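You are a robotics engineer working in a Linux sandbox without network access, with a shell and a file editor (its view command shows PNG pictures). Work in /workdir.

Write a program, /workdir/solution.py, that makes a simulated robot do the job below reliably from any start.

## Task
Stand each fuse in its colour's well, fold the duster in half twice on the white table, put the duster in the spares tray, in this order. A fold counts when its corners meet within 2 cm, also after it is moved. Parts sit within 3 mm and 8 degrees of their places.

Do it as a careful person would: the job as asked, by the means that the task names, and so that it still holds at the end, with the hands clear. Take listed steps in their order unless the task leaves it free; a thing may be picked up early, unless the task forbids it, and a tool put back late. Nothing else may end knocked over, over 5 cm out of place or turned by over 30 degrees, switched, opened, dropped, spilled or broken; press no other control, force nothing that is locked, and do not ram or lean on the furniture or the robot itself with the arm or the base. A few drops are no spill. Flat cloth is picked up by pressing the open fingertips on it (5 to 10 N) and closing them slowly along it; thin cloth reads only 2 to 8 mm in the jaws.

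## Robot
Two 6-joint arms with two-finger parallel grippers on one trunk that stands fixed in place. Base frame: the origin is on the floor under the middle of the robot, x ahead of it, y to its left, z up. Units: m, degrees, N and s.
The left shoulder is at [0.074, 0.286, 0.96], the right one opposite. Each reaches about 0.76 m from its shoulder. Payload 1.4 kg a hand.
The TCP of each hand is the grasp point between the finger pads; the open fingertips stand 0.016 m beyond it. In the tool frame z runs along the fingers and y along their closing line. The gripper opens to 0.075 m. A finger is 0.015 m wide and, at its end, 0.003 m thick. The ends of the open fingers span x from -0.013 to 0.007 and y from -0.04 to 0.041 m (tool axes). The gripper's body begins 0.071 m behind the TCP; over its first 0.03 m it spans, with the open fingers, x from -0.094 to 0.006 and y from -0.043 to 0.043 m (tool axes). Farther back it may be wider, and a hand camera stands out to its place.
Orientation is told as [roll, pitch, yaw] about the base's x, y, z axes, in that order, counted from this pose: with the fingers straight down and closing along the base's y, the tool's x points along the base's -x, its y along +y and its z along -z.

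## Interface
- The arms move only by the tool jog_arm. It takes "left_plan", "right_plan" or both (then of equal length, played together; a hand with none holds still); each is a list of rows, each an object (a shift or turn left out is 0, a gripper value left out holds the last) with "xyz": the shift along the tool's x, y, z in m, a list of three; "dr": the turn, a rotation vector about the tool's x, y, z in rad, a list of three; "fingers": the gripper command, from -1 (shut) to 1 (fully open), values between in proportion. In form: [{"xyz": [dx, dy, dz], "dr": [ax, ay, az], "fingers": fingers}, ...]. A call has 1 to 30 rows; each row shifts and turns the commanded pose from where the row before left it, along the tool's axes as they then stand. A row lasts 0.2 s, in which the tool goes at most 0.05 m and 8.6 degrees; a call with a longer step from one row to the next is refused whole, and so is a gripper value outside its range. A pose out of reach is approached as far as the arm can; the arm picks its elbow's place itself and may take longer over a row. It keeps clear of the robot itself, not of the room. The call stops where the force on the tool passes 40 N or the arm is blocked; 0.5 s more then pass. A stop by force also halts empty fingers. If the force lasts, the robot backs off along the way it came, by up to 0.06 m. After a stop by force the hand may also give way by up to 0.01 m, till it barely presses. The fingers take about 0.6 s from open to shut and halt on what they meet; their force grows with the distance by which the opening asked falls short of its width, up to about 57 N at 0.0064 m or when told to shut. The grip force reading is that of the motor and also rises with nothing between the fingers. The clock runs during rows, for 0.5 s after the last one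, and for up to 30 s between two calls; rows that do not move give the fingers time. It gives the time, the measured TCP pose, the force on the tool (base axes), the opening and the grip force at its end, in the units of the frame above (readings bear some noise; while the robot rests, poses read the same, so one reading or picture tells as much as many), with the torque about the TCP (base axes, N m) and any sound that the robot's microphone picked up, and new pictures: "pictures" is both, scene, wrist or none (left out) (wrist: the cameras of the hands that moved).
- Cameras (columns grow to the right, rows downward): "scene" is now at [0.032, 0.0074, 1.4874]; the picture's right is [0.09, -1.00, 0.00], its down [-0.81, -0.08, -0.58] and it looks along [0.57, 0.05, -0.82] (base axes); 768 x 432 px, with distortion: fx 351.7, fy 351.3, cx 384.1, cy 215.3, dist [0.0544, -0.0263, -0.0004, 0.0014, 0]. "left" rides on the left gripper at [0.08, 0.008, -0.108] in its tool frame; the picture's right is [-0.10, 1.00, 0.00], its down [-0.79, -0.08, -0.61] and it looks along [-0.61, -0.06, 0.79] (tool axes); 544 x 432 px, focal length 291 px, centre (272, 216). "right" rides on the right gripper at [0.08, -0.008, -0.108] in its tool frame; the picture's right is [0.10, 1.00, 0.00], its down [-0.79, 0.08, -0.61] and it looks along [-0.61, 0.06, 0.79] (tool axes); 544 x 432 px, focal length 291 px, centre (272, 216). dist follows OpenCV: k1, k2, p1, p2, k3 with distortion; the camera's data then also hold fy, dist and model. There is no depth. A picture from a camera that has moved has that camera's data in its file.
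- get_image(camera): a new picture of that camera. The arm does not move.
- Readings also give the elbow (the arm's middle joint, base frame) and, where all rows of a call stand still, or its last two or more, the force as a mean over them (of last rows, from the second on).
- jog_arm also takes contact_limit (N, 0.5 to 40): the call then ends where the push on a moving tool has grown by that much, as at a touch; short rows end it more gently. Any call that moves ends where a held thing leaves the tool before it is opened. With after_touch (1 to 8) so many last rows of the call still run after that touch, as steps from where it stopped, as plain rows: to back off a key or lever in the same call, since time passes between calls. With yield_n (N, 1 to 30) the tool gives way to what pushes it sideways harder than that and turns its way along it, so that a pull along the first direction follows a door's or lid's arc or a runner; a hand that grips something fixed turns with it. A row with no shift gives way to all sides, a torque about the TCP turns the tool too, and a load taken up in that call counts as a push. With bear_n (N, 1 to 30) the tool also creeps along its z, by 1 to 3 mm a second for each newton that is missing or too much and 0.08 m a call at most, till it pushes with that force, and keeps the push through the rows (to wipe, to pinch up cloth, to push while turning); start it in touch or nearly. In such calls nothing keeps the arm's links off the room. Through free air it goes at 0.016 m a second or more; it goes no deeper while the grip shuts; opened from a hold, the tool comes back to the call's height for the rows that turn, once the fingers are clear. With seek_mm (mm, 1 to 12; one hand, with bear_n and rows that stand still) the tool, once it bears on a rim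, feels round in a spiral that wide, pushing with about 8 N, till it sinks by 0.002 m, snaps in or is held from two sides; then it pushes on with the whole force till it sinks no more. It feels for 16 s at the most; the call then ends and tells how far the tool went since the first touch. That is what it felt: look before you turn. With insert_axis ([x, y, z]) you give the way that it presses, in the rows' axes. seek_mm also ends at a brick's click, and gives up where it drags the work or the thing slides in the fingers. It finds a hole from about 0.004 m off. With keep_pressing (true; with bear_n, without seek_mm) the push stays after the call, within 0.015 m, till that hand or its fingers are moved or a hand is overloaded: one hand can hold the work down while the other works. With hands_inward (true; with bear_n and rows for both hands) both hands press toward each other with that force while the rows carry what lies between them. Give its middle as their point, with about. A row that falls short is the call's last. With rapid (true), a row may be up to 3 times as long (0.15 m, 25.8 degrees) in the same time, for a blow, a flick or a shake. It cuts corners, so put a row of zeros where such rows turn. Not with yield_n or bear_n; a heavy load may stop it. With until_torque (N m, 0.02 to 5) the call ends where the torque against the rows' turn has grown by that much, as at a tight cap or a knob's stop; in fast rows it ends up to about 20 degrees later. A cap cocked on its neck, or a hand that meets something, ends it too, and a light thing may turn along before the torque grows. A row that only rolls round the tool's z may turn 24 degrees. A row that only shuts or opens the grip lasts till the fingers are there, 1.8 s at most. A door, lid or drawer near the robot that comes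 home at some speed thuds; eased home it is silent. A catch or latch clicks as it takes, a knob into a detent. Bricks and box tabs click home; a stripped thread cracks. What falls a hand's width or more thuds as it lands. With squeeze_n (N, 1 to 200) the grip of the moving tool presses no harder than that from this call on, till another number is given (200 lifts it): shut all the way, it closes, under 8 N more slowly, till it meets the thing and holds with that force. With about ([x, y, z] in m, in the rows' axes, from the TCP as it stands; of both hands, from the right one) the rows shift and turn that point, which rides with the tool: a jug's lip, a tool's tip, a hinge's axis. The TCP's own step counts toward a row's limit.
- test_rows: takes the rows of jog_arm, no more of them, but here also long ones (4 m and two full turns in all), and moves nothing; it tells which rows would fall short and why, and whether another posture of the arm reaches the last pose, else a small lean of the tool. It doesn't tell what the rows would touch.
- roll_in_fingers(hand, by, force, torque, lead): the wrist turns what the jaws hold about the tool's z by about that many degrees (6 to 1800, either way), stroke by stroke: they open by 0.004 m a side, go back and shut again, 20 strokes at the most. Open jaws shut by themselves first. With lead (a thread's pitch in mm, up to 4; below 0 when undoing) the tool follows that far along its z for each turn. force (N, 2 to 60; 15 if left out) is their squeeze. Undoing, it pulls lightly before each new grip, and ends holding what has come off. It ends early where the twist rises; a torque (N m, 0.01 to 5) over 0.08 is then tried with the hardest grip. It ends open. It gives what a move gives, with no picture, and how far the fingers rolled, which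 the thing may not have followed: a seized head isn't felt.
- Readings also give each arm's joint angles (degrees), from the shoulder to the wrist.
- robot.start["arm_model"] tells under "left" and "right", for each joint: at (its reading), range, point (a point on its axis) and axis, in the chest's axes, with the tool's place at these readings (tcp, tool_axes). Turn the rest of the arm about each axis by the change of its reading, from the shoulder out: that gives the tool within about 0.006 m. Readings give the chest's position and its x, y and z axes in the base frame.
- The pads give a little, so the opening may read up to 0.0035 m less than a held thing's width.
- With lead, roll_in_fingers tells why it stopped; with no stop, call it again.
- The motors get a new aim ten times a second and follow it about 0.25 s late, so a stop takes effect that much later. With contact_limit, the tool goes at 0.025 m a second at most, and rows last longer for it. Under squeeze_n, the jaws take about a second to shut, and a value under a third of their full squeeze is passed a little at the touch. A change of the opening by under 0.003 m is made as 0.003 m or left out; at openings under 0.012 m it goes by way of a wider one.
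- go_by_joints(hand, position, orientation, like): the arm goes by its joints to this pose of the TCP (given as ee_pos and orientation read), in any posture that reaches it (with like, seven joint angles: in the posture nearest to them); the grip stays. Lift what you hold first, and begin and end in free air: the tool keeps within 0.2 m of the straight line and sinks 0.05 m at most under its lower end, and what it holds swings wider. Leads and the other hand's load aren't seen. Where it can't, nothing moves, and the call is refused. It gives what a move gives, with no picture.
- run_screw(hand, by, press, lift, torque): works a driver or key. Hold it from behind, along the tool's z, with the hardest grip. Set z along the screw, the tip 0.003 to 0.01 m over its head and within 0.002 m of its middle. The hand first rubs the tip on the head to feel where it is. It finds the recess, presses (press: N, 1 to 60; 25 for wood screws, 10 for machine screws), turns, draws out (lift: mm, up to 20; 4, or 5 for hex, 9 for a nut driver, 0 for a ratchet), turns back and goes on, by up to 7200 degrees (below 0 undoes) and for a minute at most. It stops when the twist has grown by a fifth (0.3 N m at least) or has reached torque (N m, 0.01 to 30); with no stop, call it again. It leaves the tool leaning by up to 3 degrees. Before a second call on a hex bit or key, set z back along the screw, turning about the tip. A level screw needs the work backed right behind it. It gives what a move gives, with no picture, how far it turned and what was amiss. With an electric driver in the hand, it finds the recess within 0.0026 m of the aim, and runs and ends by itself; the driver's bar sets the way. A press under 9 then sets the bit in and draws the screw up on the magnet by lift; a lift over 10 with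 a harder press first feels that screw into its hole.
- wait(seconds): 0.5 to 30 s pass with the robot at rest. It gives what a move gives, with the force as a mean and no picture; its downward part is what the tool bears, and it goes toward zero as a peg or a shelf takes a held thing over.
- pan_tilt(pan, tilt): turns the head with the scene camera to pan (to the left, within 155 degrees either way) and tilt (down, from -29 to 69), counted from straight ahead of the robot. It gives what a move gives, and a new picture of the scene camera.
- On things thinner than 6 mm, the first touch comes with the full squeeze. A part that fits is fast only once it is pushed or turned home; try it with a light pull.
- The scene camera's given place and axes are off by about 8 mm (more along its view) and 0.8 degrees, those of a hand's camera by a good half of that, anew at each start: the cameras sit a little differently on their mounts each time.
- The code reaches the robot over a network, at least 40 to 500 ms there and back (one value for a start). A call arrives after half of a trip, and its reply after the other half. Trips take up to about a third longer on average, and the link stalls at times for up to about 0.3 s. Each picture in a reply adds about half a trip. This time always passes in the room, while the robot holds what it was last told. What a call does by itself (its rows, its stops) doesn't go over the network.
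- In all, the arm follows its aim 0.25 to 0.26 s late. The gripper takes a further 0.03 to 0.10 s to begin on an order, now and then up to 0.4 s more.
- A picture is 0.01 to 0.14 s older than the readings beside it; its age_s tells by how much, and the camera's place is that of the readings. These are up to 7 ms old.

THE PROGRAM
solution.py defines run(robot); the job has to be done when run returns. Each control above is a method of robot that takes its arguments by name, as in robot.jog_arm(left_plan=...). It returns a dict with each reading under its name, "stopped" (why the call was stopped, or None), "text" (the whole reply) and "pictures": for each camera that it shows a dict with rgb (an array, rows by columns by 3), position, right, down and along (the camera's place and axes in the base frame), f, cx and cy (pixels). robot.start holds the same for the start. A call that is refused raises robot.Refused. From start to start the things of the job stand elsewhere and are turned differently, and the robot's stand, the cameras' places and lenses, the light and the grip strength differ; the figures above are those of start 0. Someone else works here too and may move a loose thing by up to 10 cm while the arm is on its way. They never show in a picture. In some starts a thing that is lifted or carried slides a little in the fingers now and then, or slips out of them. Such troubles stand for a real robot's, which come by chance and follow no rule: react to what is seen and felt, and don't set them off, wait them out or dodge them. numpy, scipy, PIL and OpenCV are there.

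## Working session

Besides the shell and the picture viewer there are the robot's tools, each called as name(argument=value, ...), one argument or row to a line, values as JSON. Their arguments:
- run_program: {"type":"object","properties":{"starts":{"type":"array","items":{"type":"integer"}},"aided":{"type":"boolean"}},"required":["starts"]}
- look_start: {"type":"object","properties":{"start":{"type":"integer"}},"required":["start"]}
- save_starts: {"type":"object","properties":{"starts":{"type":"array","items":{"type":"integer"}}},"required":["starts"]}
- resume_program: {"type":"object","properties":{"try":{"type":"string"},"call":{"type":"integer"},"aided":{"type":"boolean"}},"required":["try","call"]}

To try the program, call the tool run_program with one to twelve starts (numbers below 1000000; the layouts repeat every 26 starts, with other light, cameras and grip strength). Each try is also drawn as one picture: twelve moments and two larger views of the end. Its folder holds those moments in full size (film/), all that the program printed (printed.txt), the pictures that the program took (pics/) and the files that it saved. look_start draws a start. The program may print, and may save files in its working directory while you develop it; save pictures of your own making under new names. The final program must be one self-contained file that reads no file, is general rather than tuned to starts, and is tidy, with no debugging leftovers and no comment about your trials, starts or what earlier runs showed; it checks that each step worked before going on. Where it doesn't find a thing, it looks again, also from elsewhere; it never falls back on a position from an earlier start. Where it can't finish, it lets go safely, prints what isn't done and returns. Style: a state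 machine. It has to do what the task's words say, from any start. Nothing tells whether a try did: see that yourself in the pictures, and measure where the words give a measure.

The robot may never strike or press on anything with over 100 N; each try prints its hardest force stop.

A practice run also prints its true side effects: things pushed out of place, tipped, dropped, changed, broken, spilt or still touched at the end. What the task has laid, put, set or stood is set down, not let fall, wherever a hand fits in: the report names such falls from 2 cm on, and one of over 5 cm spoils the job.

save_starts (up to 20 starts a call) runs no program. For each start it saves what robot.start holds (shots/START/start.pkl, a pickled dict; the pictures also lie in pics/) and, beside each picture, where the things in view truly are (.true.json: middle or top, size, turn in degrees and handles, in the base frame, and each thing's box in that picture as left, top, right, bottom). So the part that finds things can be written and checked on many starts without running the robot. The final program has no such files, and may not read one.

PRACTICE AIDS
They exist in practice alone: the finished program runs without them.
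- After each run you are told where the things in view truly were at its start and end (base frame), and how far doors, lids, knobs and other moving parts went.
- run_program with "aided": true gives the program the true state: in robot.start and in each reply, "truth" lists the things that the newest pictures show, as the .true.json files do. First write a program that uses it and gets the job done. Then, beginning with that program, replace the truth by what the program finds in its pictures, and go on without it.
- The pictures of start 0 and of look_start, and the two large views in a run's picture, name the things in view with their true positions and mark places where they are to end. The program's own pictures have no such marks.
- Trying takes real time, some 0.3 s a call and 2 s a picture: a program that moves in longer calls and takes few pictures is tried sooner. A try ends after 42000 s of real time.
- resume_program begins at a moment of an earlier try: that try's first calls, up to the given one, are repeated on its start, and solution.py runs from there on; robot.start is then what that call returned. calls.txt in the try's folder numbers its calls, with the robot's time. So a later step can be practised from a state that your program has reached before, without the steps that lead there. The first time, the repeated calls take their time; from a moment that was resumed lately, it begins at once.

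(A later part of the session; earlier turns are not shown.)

View /tmp/a.png

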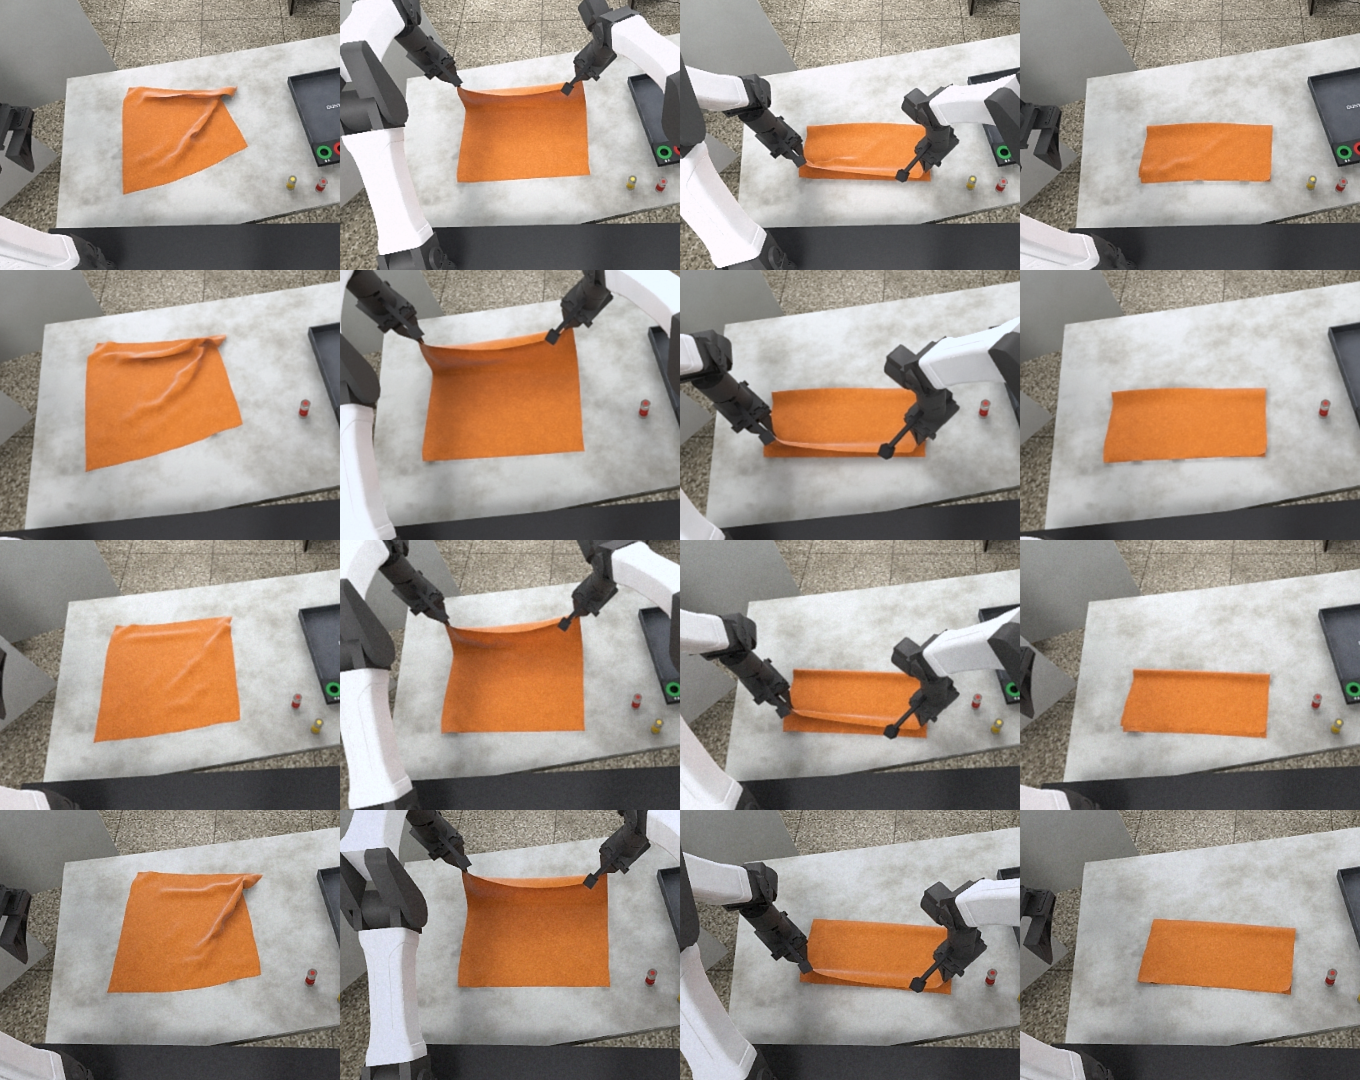

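```bash
cd /workdir && for d in runs/06[6-9]_*; do n=$(grep -c "crease scene" $d/trace.txt); if [ $n -gt 1 ]; then echo $d; grep -B3 -h "crease scene" $d/trace.txt | grep "crease\|TRUTH" | sed 's/TRUTH.*top/top/; s/2-3.*//; s/   crease//' | paste - - - | cut -c1-150; fi; done; grep -h "closed {right" runs/069_start707/trace.txt | cut -c1-40; grep -h "^taut" runs/069_start708/trace.txt
```

```text
runs/066_start555
 right 0.1969	top 39 | 0-3 [37 -14 31] 1-2 [24 7 29] 	 scene 0.1861
 right 0.191	 scene 0.1801	
runs/066_start557
 right 0.1925	 scene 0.1795	 right 0.155
 scene 0.1454		
runs/066_start558
 right 0.1886	 scene 0.1817	top 36 | 0-3 [35 -18 8] 1-2 [27 10 35] 
 right 0.1919	 scene 0.1866	
runs/066_start560
 right 0.1812	 scene 0.1843	 right 0.1816
 scene 0.1852		
runs/067_start603
 left 0.1769	 scene 0.1796	 left 0.1934
 scene 0.186		
runs/068_start662
 left 0.195	 scene 0.1875	top 37 | 0-3 [47 -11 28] 1-2 [24 7 36] 
 left 0.191	 scene 0.186	 left 0.1869
 scene 0.1861		
runs/069_start688
 left 0.192	 scene 0.1883	top 40 | 0-3 [56 -17 35] 1-2 [28 11 34] 
 left 0.182	 scene 0.1874	
runs/069_start695
 left 0.1883	 scene 0.1901	top 40 | 0-3 [57 -14 39] 1-2 [29 9 34] 
 left 0.1951	 scene 0.1936	 left 0.1962
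 scene 0.1944		
runs/069_start708
 left 0.1168	 scene 0.1851	top 44 | 0-3 [43 -12 31] 1-2 [18 3 33] 
 left 0.1178	 scene 0.1862	top 38 | 0-3 [52 -7 25] 1-2 [22 4 34] 
 left 0.181	 scene 0.1875	
   closed {right: (2.6, 0)}  rel tips [[
   closed {right: (2.9, 0)}  rel tips [[
   closed {right: (2.6, 0)}  rel tips [[
   closed {right: (2.9, 0)}  rel tips [[
taut 355 (1.7, 1.3)
taut 356 (1.7, 1.3)
taut 361 (1.7, 1.3)
```

```bash
cd /workdir && for d in runs/06[4-9]_*; do echo -n "$(echo $d | sed 's/.*start//'):"; sed -n '/take_square/,$p' $d/trace.txt | grep "closed {right" | sed 's/.*right: (//; s/,.*//' | paste -sd' ' | tr '\n' ';'; done | tr ';' '\n' | grep " " | paste -sd';'; python dev/at.py 69 'take_square' 2,3,4,6,7,8 6 0.75 100,60,440,330 707 706 710
```

```text
477:10.7 10.4;491:10 3.6;554:3 3 3.2;558:11 10.8;603:9.6 3.8;606:11.9 4.4;617:10.4 3.6;628:3 3;630:3.2 3.4;659:13.3 12.9;664:11.6 9;706:3.2 3.2;707:2.9 2.6 2.9
(606, 1530, 3)
```

View /tmp/a.png

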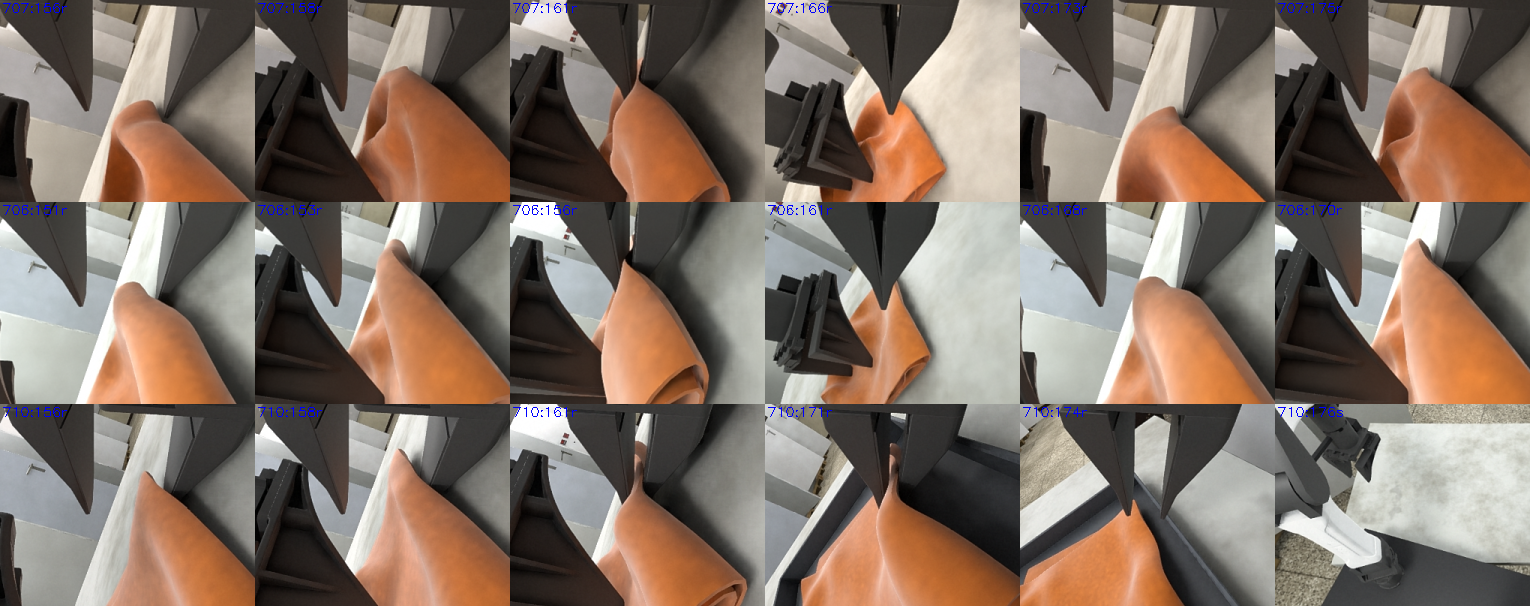

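```bash
cd /workdir && wc -l src/*.py && cat src/f_cloth_job.py
```

```text
   271 src/a_geom.py
   338 src/b_vision.py
   283 src/c_rig.py
   148 src/d_cloth_vision.py
   394 src/e_job.py
   452 src/f_cloth_job.py
     5 src/z_main.py
  1891 total
    # ------------------------------------------------------------------------ handling cloth

    def holds_cloth(self, hands=HANDS):
        return all(0.0006 < self.rig.opening(hand) < 0.016 for hand in hands)

    def close_look(self, hand, guess, height=0.0, play=0):
        """A corner of the duster as a hand's own camera places it, or None."""
        guess = Corner(at_level(guess.tip, self.felt[hand] + height), guess.bearing)
        corner = Outline(self.rig.look(hand), guess.tip, 0.12, 0.001).square_corner(guess, play)
        note('  corner', hand, corner and (np.round(1e3 * corner.tip, 1), np.round(1e3 * (corner.tip - guess.tip)), corner.bearing - guess.bearing, corner.plainness))
        return corner

    def hover(self, pinches, height=0.06):
        self.rig.travel({hand: within_reach(hand, *tips_at(*pinch.spot(Pinch.OPENING, height)))
                         for hand, pinch in pinches.items()},
                        self.level(height + 0.04), opening=Pinch.OPENING)

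    def approach(self, corners, plan, height=0.0):
        """Hover over corners and see them from close by; gives the pinches planned for them."""
        self.hover({hand: plan(hand, corner) for hand, corner in corners.items()})
        seen = {hand: self.close_look(hand, corner, height, 18) for hand, corner in corners.items()}
        return {hand: plan(hand, seen[hand]) for hand in seen} if all(seen.values()) else None

    def pinch_up(self, pinches):
        """Press the open fingertips down and close them slowly; tells whether they hold cloth."""
        rig = self.rig
        rises = rig.press({hand: pinch.spot(Pinch.OPENING) for hand, pinch in pinches.items()},
                          Pinch.FORCE)
        if rises is None:
            return False
        for hand, pinch in pinches.items():
            pinch.pin = pinch.pin + rises[hand] * UP
            self.felt[hand] = pinch.pin[2] - pinch.thickness
        widths = np.linspace(Pinch.OPENING, 0.015, 8)[1:]
        rig.move({hand: [pressing(hand, *pinch.spot(width), Pinch.FORCE) for width in [*widths, 0.004]]
                  for hand, pinch in pinches.items()}, opening=[*widths, 0], onward=True)
        for hand in pinches:
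            if rig.opening(hand) > 0.009 or rig.reply[hand + '_gripper_force'] < 30:
                rig.grip([hand], 0)
        note('   closed', {h: (round(1e3 * rig.opening(h), 1), p.lean, np.round(1e3 * (rig.fingertips(h) - p.pin)))
                           for h, p in pinches.items()})
        return self.holds_cloth(pinches)

    def lead(self, spots, **options):
        """Lead each hand's fingertips through its spots (point, axes), as near as they reach."""
        return self.rig.move({hand: [within_reach(hand, *tips_at(*spot)) for spot in way]
                              for hand, way in spots.items()}, **options)

    def sweep(self, path, step, yaws=None, **options):
        """Lead both hands abreast over the bench: path gives depth, half their span and height."""
        self.lead({hand: [(self.bench.point(depth, side * half, height), tool((yaws or self.yaws)[hand]))
                          for depth, half, height in path] for hand, side in SIDE.items()}, step=step, **options)

    def let_go(self, hands=HANDS, opening=0.06):
        """Open the fingers and lift them off the cloth."""
        rig = self.rig
        rig.grip(hands, opening)
        self.lead({hand: [(rig.fingertips(hand) + rise * UP, rig.pose(hand)[1]) for rise in (0.002, 0.06)]
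                   for hand in hands}, step=0.012, onward=True)

    def drop_step(self):
        """Lower whatever cloth is held onto the table and let go, to begin anew from how it lies."""
        rig = self.rig
        low = {hand: [(at_level(rig.fingertips(hand), self.level(0.03)), rig.pose(hand)[1])]
               for hand in HANDS if self.holds_cloth([hand])}
        if low:
            self.lead(low, step=0.02)
        self.let_go()
        return self.survey_duster

    # -------------------------------------------------------------------------------- duster

    def choose_places(self):
        """Choose the bench (the middle of the near edge of the spread duster), and the place for
        the second fold (the near right corner of the strip): both near, but well on the table."""
        def on_table(point):
            return self.tray.over_table(point, 0.02)

        benches = [Frame([x, y, self.tray.table], yaw) for x, y, yaw in itertools.product(
            np.arange(0.3, 0.45, 0.005), np.arange(0.18, 0.3, 0.01), range(2, 16, 2))]
        self.bench = min((bench for bench in benches if on_table(bench.point(-0.01, -0.19)) and on_table(bench.point(-0.01, 0.19)) and min(
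            self.tray.clearance(bench.point(depth, -0.19)) for depth in (0, 0.18, 0.3)) > 0.05),
            key=lambda bench: bench.origin @ [1, 0.5, 0] + 0.001 * bench.yaw, default=None)
        places = [Frame([x, y, self.tray.table], 15) for x, y in itertools.product(
            np.arange(0.385, 0.45, 0.005), np.arange(0.08, 0.15, 0.005))]
        self.place = next((place for place in places if self.tray.clearance(place.origin) > 0.2
                           and on_table(place.origin) and on_table(place.point(0, DUSTER_SIDE))), None)
        if not (self.bench and self.place):
            raise Trouble('there is no room within reach to fold the duster')
        note('bench', self.bench.origin, self.bench.yaw, self.place.origin)
        self.felt = dict.fromkeys(HANDS, self.tray.table)
        return self.survey_duster

    def survey_duster(self):
        """See from the head how the duster lies, and so whether the last step has worked."""
        self.park(['left'])
        self.park()
        view = self.rig.look('scene')
        outline = Outline(view, self.bench.point(0.2, -0.1), 0.6)
        if outline.area < 0.008:
            self.turn_head(self.attempt('find the duster', 5))
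            return self.survey_duster
        self.duster, depth, width = outline.box(self.place.yaw)
        whole = abs(outline.area / (depth * width) - 1) < 0.08
        note('survey', self.duster.origin, self.duster.yaw, 'size', depth, width, outline.area / (depth * width))
        self.corners = {hand: outline.farthest(self.duster.yaw + 135 * SIDE[hand]) for hand in HANDS}
        halved = [abs(size - DUSTER_SIDE / 2) < 0.035 for size in (depth, width)]
        long = abs(gap(*[corner.tip for corner in self.corners.values()]) - DUSTER_SIDE) < 0.025
        if self.folds == 2 and whole and all(halved):
            over_tray = Outline(view, self.tray.point(TRAY_BAY, 0.2, TRAY_HEIGHT), 0.5)
            note('   in tray', [1e3 * np.array([v.min(), v.max()]) for v in self.tray.local(over_tray.rim)])
            inside = self.tray.clearance(over_tray.rim).max() < 0.01
            return self.finish if inside else self.place_square
        if self.folds and whole and halved[0] and long:
            return self.place_strip
        self.folds = 0
        if depth > 0.28 and long:
            return self.pinch_edge
        self.corners = dict(zip(HANDS, sorted(outline.corners()[:2], key=lambda c: -c.tip[1])))
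        return self.pinch_heap

    def pinch_heap(self):
        """Take the two corners that lie plainest."""
        def plan(hand, corner):
            ahead = heading(corner.tip - ARM_BASE[hand])
            return Pinch(hand, corner.inside(0.024), ahead + wrapped(corner.bearing - ahead, 90), 0)

        self.attempt('spread the duster', 6)
        if len(self.corners) < 2:
            raise Trouble('no two corners of the duster lie free')
        self.pinches = self.approach(self.corners, plan)
        return self.lift_heap if self.pinches and self.pinch_up(self.pinches) else self.drop_step

    def lift_heap(self):
        """Raise the held corners, and turn them to point outward and ahead."""
        halfway = {}
        for hand, pinch in self.pinches.items():
            swing = wrapped(self.bench.yaw + 45 * SIDE[hand] - self.corners[hand].bearing)
            self.yaws[hand] = np.clip(pinch.yaw + swing, -110, 125)
            halfway[hand] = (pinch.yaw + self.yaws[hand]) / 2
        self.lead({hand: [pinch.spot(0, 0.025)] for hand, pinch in self.pinches.items()},
                  step=0.012, onward=True)
        self.sweep([(0.16, 0.13, 0.16)], 0.03, halfway)
        return self.spread if self.holds_cloth() else self.drop_step

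    def spread(self):
        """Let the duster hang from its corners, and lay it down away from the robot."""
        self.sweep([(0.12, 0.15, 0.3), (0.06, 0.16, 0.39), (0, 0.16, 0.39)], 0.03)
        self.sweep([*np.linspace((0.01, 0.162, 0.35), (0.3, 0.162, 0.08), 7), (0.32, 0.162, 0.03)], 0.022)
        self.let_go()
        return self.survey_duster

    def pinch_edge(self):
        """Take the near corners of the spread duster."""
        def plan(hand, corner):
            return Pinch(hand, corner.inside(EDGE_PINCH[hand]), corner.bearing - 90 * SIDE[hand], SIDE[hand])

        self.attempt('make the first fold', 9)
        self.insets = dict(EDGE_INSET)
        self.pinches = self.approach(self.corners, plan)
        return self.lift_edge if self.pinches and self.pinch_up(self.pinches) else self.drop_step

    def lift_edge(self):
        self.yaws = {hand: self.bench.yaw + 45 * SIDE[hand] for hand in HANDS}
        self.lead({hand: [(pinch.pin + 0.025 * UP, tool(pinch.yaw, pinch.lean))]
                   for hand, pinch in self.pinches.items()}, step=0.012, onward=True)
        if not self.holds_cloth():
            return self.drop_step
        self.sweep([(0.03, 0.16, 0.15)], 0.03)
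        return self.lay_half

    def lay_half(self):
        """Let the duster hang, and lay its lower half down with the free edge toward the robot.

        Drawing the held edge taut tells how far from its corners the hands have it."""
        rig = self.rig
        self.attempt('lay the duster out', 16)
        self.sweep([(0, 0.166, 0.3), (-0.06, 0.169, 0.405)], 0.03)
        self.sweep([(-0.04, 0.169, 0.38), *np.linspace((0.05, 0.169, 0.328), (0.27, 0.169, 0.11), 6)],
                   0.022, onward=True)
        self.sweep([(0.27, 0.186, 0.11)], 0.006, onward=True)
        self.span = gap(*[rig.fingertips(hand) for hand in HANDS])
        self.sweep([(0.27, self.span / 2 - 0.005, 0.11)], 0.008, onward=True)
        note('taut', round(1e3 * self.span), [round(1e3 * rig.opening(hand), 1) for hand in HANDS])
        return self.fold_back if self.holds_cloth() else self.drop_step

    def fold_back(self):
        """The first fold: bring the held corners back onto the free ones."""
        def spots(corners, *stages):
            """Each stage: how far round the crease (degrees), and how much slack the cloth has."""
            ways = {}
            for hand, corner in corners.items():
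                crease = Frame(Frame(at_level(corner.tip, self.felt[hand]), yaw).point(
                    DUSTER_SIDE / 2, -FIRST_SHIFT - SIDE[hand] * ((DUSTER_SIDE - self.span) / 2 + SLACK)), yaw)
                radius = DUSTER_SIDE / 2 - self.insets[hand] - (hand == 'left') * 0.4 * max(0, 0.35 - self.span)
                ways[hand] = [(crease.point(*(radius - slack) * toward(angle)[[0, 2, 1]]),
                               tool(yaw + 45 * SIDE[hand])) for angle, slack in stages]
            return ways

        outline = Outline(self.rig.look('scene'), self.bench.point(0.1, 0), 0.35)
        if outline.area < 0.03:
            return self.drop_step
        left, right = (outline.farthest(self.bench.yaw + 135 * SIDE[hand]).tip for hand in HANDS)
        yaw, middle = heading(left - right) - 90, (left + right) / 2
        depth, along = Frame(middle, yaw).local(outline.rim)
        crooked = np.ptp(depth[(depth < 0.06) & (np.abs(along) < 0.165)])
        note('laid', middle, yaw, gap(left, right), crooked)
        if abs(gap(left, right) - DUSTER_SIDE) > 0.035 or gap(middle, self.bench.origin) > 0.16:
            return self.drop_step
        if crooked > 0.014 and self.tries['lay the duster out'] % 4:
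            return self.lay_half
        free = {hand: Corner(Frame(middle, yaw - 3.5).point(0, side * DUSTER_SIDE / 2), yaw - 3.5 + 135 * side)
                for hand, side in SIDE.items()}
        self.lead(spots(free, (88, ARC + 0.017), (107, ARC + 0.006), (124, ARC)), step=0.016)
        seen = {}
        for stage in (150, 0.018), (159, 0.015), (146, 0.036), (160, 0.005):
            self.lead(spots(free, stage), step=0.014)
            seen = {hand: seen.get(hand) or self.close_look(hand, free[hand]) for hand in HANDS}
            free = {hand: seen[hand] or free[hand] for hand in HANDS}
            if all(seen.values()):
                break
        self.set_down(spots(free, (167, 0.006), (172, 0.005)))
        self.duster = Frame(free['right'].tip, yaw)
        return self.check_crease

    def check_crease(self):
        """See whether the left end is doubled evenly; if not, fold again with more play there."""
        rig, yaw = self.rig, self.duster.yaw
        end = Frame(at_level(rig.fingertips('left'), self.felt['left'] + LAYER), yaw)
        near, far = end.point(0.09, -0.03), at_level(end.point(0.09, -0.085), self.level(LAYER))
        close = Outline(rig.look('left'), near, 0.16, 0.001).across(near, yaw) or 0.18
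        above = Outline(rig.look('scene'), far, 0.2).across(far, yaw) or 0.19
        note('   crease left', close)
        note('   crease scene', above)
        if not (0.168 < close < 0.186 and above > 0.181) and self.insets['left'] < EDGE_INSET['left'] + 0.01:
            self.insets['left'] += 0.008
            return self.lay_half
        self.let_go(opening=FULL_OPENING)
        self.folds = 1
        return self.survey_duster

    def set_down(self, spots):
        """Lead the held cloth through its spots, and to the last of them with care."""
        self.lead({hand: way[:-1] for hand, way in spots.items()}, step=0.012, onward=True)
        self.rig.arrive({hand: within_reach(hand, *tips_at(*way[-1])) for hand, way in spots.items()},
                        passes=2)
        note('   aimed', {h: np.round(1e3 * self.rig.fingertips(h), 1) for h in spots}, peek(self, spots if self.folds else []))

    def place_strip(self):
        """Slide the strip, under a fingertip at each end, to where both hands reach its right end."""
        def plan(hand, corner):
            return Pinch(hand, corner.inside(0.05), corner.bearing - 90 * SIDE[hand], 0, 2)

        rig = self.rig
        self.attempt('make the second fold', 6)
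        starts = self.approach(self.corners, plan, LAYER)
        if not starts:
            return self.survey_duster
        span, strokes = gap(starts['left'].pin, starts['right'].pin), {}
        for hand, pinch in starts.items():
            start = pinch.pin + 0.03 * toward(pinch.yaw - 45 * SIDE[hand])
            end = at_level(self.place.point(0.065, 0.036 + span * (hand == 'left')), start[2])
            yaw = heading(start + end - 2 * ARM_BASE[hand])
            strokes[hand] = start, end, tool(yaw, max(Pinch(hand, point, yaw, 0).lean for point in (start, end)) + 6 * (hand == 'right'))
        rig.travel({hand: tips_at(start + 0.04 * UP, axes) for hand, (start, _, axes) in strokes.items()},
                   self.level(0.04), opening=0)
        rises = rig.press({hand: (start, axes) for hand, (start, _, axes) in strokes.items()}, 4)
        if rises is None:
            return self.drop_step
        rig.move({hand: [pressing(hand, end + rises[hand] * UP, axes, 4)] for hand, (_, end, axes) in strokes.items()},
                 step=0.008, onward=True)
        self.let_go(opening=0)
        return self.raise_end

    def scoop(self, way, wide):
        """Slide the right hand's lower fingertip along the table, through spots (point, axes), and
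        close on the cloth that has come to lie on it; tells whether there is any."""
        rig = self.rig
        rig.travel({'right': tips_at(*jaws(*way[0], wide, 0.04))}, self.level(0.07), opening=wide)
        rises = rig.press({'right': jaws(*way[0], wide, 0)}, 1)
        if rises is None:
            return False
        for spot in way[1:]:
            rig.move({'right': [pressing('right', *jaws(*spot, wide, rises['right']), 1)]}, step=0.006, onward=True)
            note('   slid', np.round(1e3 * (rig.fingertips('right') - jaws(*spot, wide, rises['right'])[0])), far_tip(self, jaws))
        widths = np.linspace(wide, 0.012, 5)[1:]
        rig.move({'right': [tips_at(*jaws(*way[-1], width, rises['right'] + 0.003)) for width in widths]},
                 opening=widths - [0.002, 0.003, 0.006, 0.012], onward=True)
        rig.grip(['right'], 0)
        note('   closed', {'right': (round(1e3 * rig.opening('right'), 1), 0)}, peek(self, ['right', 'scene'][:3 - self.folds]), in_tool(self))
        return self.holds_cloth(['right'])

    def raise_end(self):
        """Pinch the strip's right end at its crease in the left hand, and raise it a little."""
        def plan(hand, corner):
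            pin = Frame(corner.tip, corner.bearing + 45).point(-CREASE_INSET, CREASE_PINCH)
            pinch = Pinch(hand, at_level(pin, self.felt[hand]), corner.bearing + 45, -1, 2)
            pinch.lean += 6
            return pinch

        place = self.place
        self.lead({'left': [(place.point(0.1, 0.3, 0.1), tool(place.yaw)), (place.point(0.19, 0.25, 0.08), tool(place.yaw))],
                   'right': [(place.point(0.02, 0, 0.11), sidelong(place.yaw + 40, 60, -70)),
                             (place.point(-0.005, -0.025, 0.07), sidelong(place.yaw + ENTRY[2], 35, -90))]})
        self.pinches = self.approach({'left': Corner(place.point(0.18, 0), place.yaw - 45)}, plan, 3 * LAYER)
        corner = self.close_look('right', Corner(place.origin, place.yaw - 135), 2 * LAYER)
        if not (corner and self.pinches and self.pinch_up(self.pinches)):
            return self.drop_step
        self.duster = Frame(at_level(corner.tip, self.felt['right']), place.yaw)
        pinch = self.pinches['left']
        self.lead({'left': [(Frame(pinch.pin, place.yaw).point(share * RAISE[0], 0, share * RAISE[1]), stance(place.yaw, pinch.lean, share * 34))
                            for share in (0.4, 1)]}, step=0.012, onward=True)
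        return self.take_corners

    def take_corners(self):
        """Run a finger of the right hand under the raised end to its two corners, and take them."""
        end = self.duster
        corner = self.close_look('right', Corner(end.point(0.015, 0.003), end.yaw - 135), 2 * LAYER, 12)
        drawn = np.clip(end.local(corner.tip)[0], 0.008, 0.045) if corner else 0.024
        note('   end', end.point(drawn, -0.008), far_tip(self, None, None), drawn)
        entry = end.local(self.rig.fingertips('left'))[0] - ENTRY[0]
        way = (entry, -0.02, ENTRY[2]), (entry, *ENTRY[1:]), (drawn + HOLD[0], *HOLD[1:])
        held = self.scoop([(end.point(depth, left), sidelong(end.yaw + by, 28, -90)) for depth, left, by in way], 0.064)
        return self.fold_over if held and self.rig.opening('right') > TWO_LAYERS else self.drop_step

    def fold_over(self):
        """The second fold: lift the right end, which draws the strip along, and turn it over."""
        def spots(origins, *stages):
            """Each stage: how far left and up, and the right hand's bearing, slope and roll."""
            return {hand: [(Frame(origins[hand], yaw).point(0, left, height),
                            stance(yaw - 26, 0, 50) if hand == 'left' else sidelong(yaw + right[0], *right[1:]))
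                           for left, height, right in stages] for hand in HANDS}

        def landings():
            return {'right': at_level(end.point(*LANDING), self.felt['right'] + LAND_Z['right']),
                    'left': at_level(end.point(LANDING[0] + LAND_SPAN, LAND_LEFT), self.felt['left'] + LAND_Z['left'])}

        yaw = self.place.yaw
        grips = {hand: at_level(self.rig.fingertips(hand), self.felt[hand]) for hand in HANDS}
        self.lead(spots(grips, (-0.02, 0.05, (HOLD[2], 32, -75)), (-0.16, 0.085, (12, 35, -45)),
                        (-0.215, 0.13, (5, 35, -20)), (-0.25, 0.15, (0, 35, -10))), step=0.014, onward=True)
        outline = Outline(self.rig.look('scene'), self.place.point(0.1, 0, 0.003), 0.25)
        if outline.area < 0.012 or not self.holds_cloth():
            return self.drop_step
        end = outline.left_end(yaw)
        yaw = end.yaw
        note('   stack', end.origin, yaw, end.local(self.rig.fingertips('right')), in_tool(self))
        end = Frame(end.point(np.clip(end.local(self.rig.fingertips('right'))[0] - LANDING[0], -0.014, -0.002), 0), yaw)
        self.lead(spots(landings(), (-0.12, 0.12, (-6, 38, 30)), (-0.055, 0.075, (-12, 38, 60))), step=0.014, onward=True)
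        point = at_level(end.point(0.04, -0.04), self.felt['right'] + 2 * LAYER)
        outline = Outline(self.rig.look('right'), point, 0.12, 0.001)
        near = outline.border(point, yaw + 180)
        note('   near', None if near is None else end.local(near), peek(self, ['scene']))
        if near is not None:
            end = Frame(end.point(np.clip(end.local(near)[0], -0.015, 0.015), 0), yaw)
        left = outline.border(end.point(0.025, -0.04), yaw + 90)
        note('   left', None if left is None else end.local(left))
        if left is not None:
            end = Frame(end.point(0, 0.6 * np.clip(end.local(left)[1] - 0.003, -0.015, 0.015)), yaw)
        self.set_down(spots(landings(), (-0.03, 0.045, (-14, 38, 60)), (-0.006, 0.014, LAND_POSE), (0, 0, LAND_POSE)))
        note('   landed', in_tool(self))
        self.slip_out('left', yaw + 90, 0.026)
        self.lead({'left': [(self.rig.fingertips('left') + 0.1 * toward(yaw + 80) + 0.02 * UP, stance(yaw - 10, 15, 45))]})
        note('   alone', in_tool(self))
        self.slip_out('right', yaw + SLIP, 0.016, np.radians(SWING) * UP)
        self.folds = 2
        return self.survey_duster

    def slip_out(self, hand, bearing, opening, swing=np.zeros(3), climb=0.15):
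        """Open a hand a little, and draw its lower finger out from under the cloth."""
        rig = self.rig
        tips, axes = rig.fingertips(hand), rig.pose(hand)[1]
        rig.grip([hand], opening)
        self.lead({hand: [(tips + by * toward(bearing) + rise * UP, turn(by / 0.055 * swing) @ axes)
                          for by, rise in ((0.025, 0.015 * climb), (0.042, 0.045 * climb), (0.055, 0.06))]},
                  step=0.008, onward=True)
        note('   released', peek(self, [hand]))

    def place_square(self):
        """Slide the folded duster into line with the bay, under the left fingertips, which stay on it."""
        rig, tray = self.rig, self.tray
        self.attempt('put the duster in the tray', 5)
        goal = Frame(tray.point(TRAY_BAY - 0.11, TRAY_HALF_WIDTH + 0.18), tray.yaw)
        start, end = (Pinch('left', at_level(frame.point(*SQUARE_PIN), self.felt['left']), frame.yaw - 30, 0, 4)
                      for frame in (self.duster, goal))
        start.lean = end.lean = max(start.lean, end.lean) + 4
        self.hover({'left': start}, 0.03)
        rises = rig.press({'left': start.spot(Pinch.OPENING)}, 4)
        if rises is None:
            return self.drop_step
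        rig.move({'left': [pressing('left', *end.spot(Pinch.OPENING, rises['left']), 4)]}, step=0.012, onward=True)
        self.duster = goal
        return self.take_square

    def take_square(self):
        """Take the folded duster by its right edge, which is the second crease."""
        rig, lookout = self.rig, self.duster.point(-0.005, -0.025, 0.07)
        rig.travel({'right': tips_at(lookout, self.from_the_right([lookout], 35))}, self.level(0.12), opening=0)
        corner = self.close_look('right', Corner(self.duster.origin, self.duster.yaw - 135), 3 * LAYER, 6)
        if not corner:
            return self.drop_step
        square = Frame(at_level(corner.tip, self.felt['right']), (corner.bearing + 135 + self.duster.yaw) / 2)
        way = [square.point(*spot) for spot in SQUARE_WAY]
        axes = self.from_the_right([point + rise * UP for point in way for rise in (0.02, 0.07)], SCOOP_SLOPE)
        self.scoop([(point, axes) for point in way], 0.048)
        if rig.opening('right') > 0.007:
            lower = jaws(rig.fingertips('right'), -axes, rig.opening('right'), 0)[0]
            steep = self.from_the_right([lower + 0.01 * UP], 38)
            rig.move({'right': [tips_at(*jaws(lower, *stage, 0)) for stage in ((axes, 0.02), (steep, 0.02), (steep, 0.008))]},
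                     step=0.004, opening=[0.02, 0.02, 0])
            rig.grip(['right'], 0)
            note('   closed', {'right': (round(1e3 * rig.opening('right'), 1), 0)}, peek(self, ['right']), in_tool(self))
        if not FOUR_LAYERS - 0.0003 * (self.tries['take up the folded duster'] % 3) < rig.opening('right') < 0.016:
            self.slip_out('right', heading(axes @ WRIST_IN_TOOL), 0.02)
            return self.take_square if self.attempt('take up the folded duster', 8) % 3 else self.drop_step
        self.let_go(['left'], Pinch.OPENING)
        self.park(['left'])
        return self.stow

    def from_the_right(self, points, slope):
        """Upright-closing axes that point as far to the left as lets the right hand reach points."""
        for by in range(60, 0, -5):
            axes = sidelong(self.tray.yaw + by, slope, -90)
            if all(reachable('right', *tips_at(point, axes), elbow=30) for point in points):
                break
        note('   by', by)
        return axes

    def stow(self):
        """Draw the duster along the table, over the tray's rim and into its bay."""
        def point(left, height):
            along = np.interp(left, (0.15, first), (TRAY_BAY, depth))
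            return at_level(self.tray.point(along, left), self.felt['right'] + height)

        depth, first = self.tray.local(self.rig.fingertips('right'))
        way = [point(*stage) for stage in ((first - 0.02, 0.03), (0.17, 0.065), (0.1, 0.065), (0, 0.05), (-0.035, 0.04))]
        axes = self.from_the_right(way + [point(-0.08, 0.026)], 38)
        self.lead({'right': [(stage, axes) for stage in way]}, step=0.01, onward=True)
        outline = Outline(self.rig.look('scene'), self.tray.point(TRAY_BAY, 0, 0.02), 0.3)
        if not self.holds_cloth(['right']) or outline.area < 0.008:
            return self.drop_step
        tips, (depths, lefts) = self.tray.local(self.rig.fingertips('right')), self.tray.local(outline.rim)
        end = self.tray.point(tips[0] + np.clip(TRAY_BAY - (depths.min() + depths.max()) / 2, -0.03, 0.03),
                              np.clip(tips[1] + 0.094 - lefts.max(), -0.085, -0.045))
        note('   last', tips, self.tray.local(end), outline.box(self.tray.yaw)[0].yaw - self.tray.yaw)
        self.set_down({'right': [(at_level(end, self.felt['right'] + height), axes) for height in (0.034, 0.026)]})
        back = heading(axes @ WRIST_IN_TOOL)
        self.slip_out('right', back, 0.02, np.radians(24) * toward(back - 90), 0.5)
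        return self.survey_duster

    def finish(self):
        self.to_do.clear()
```

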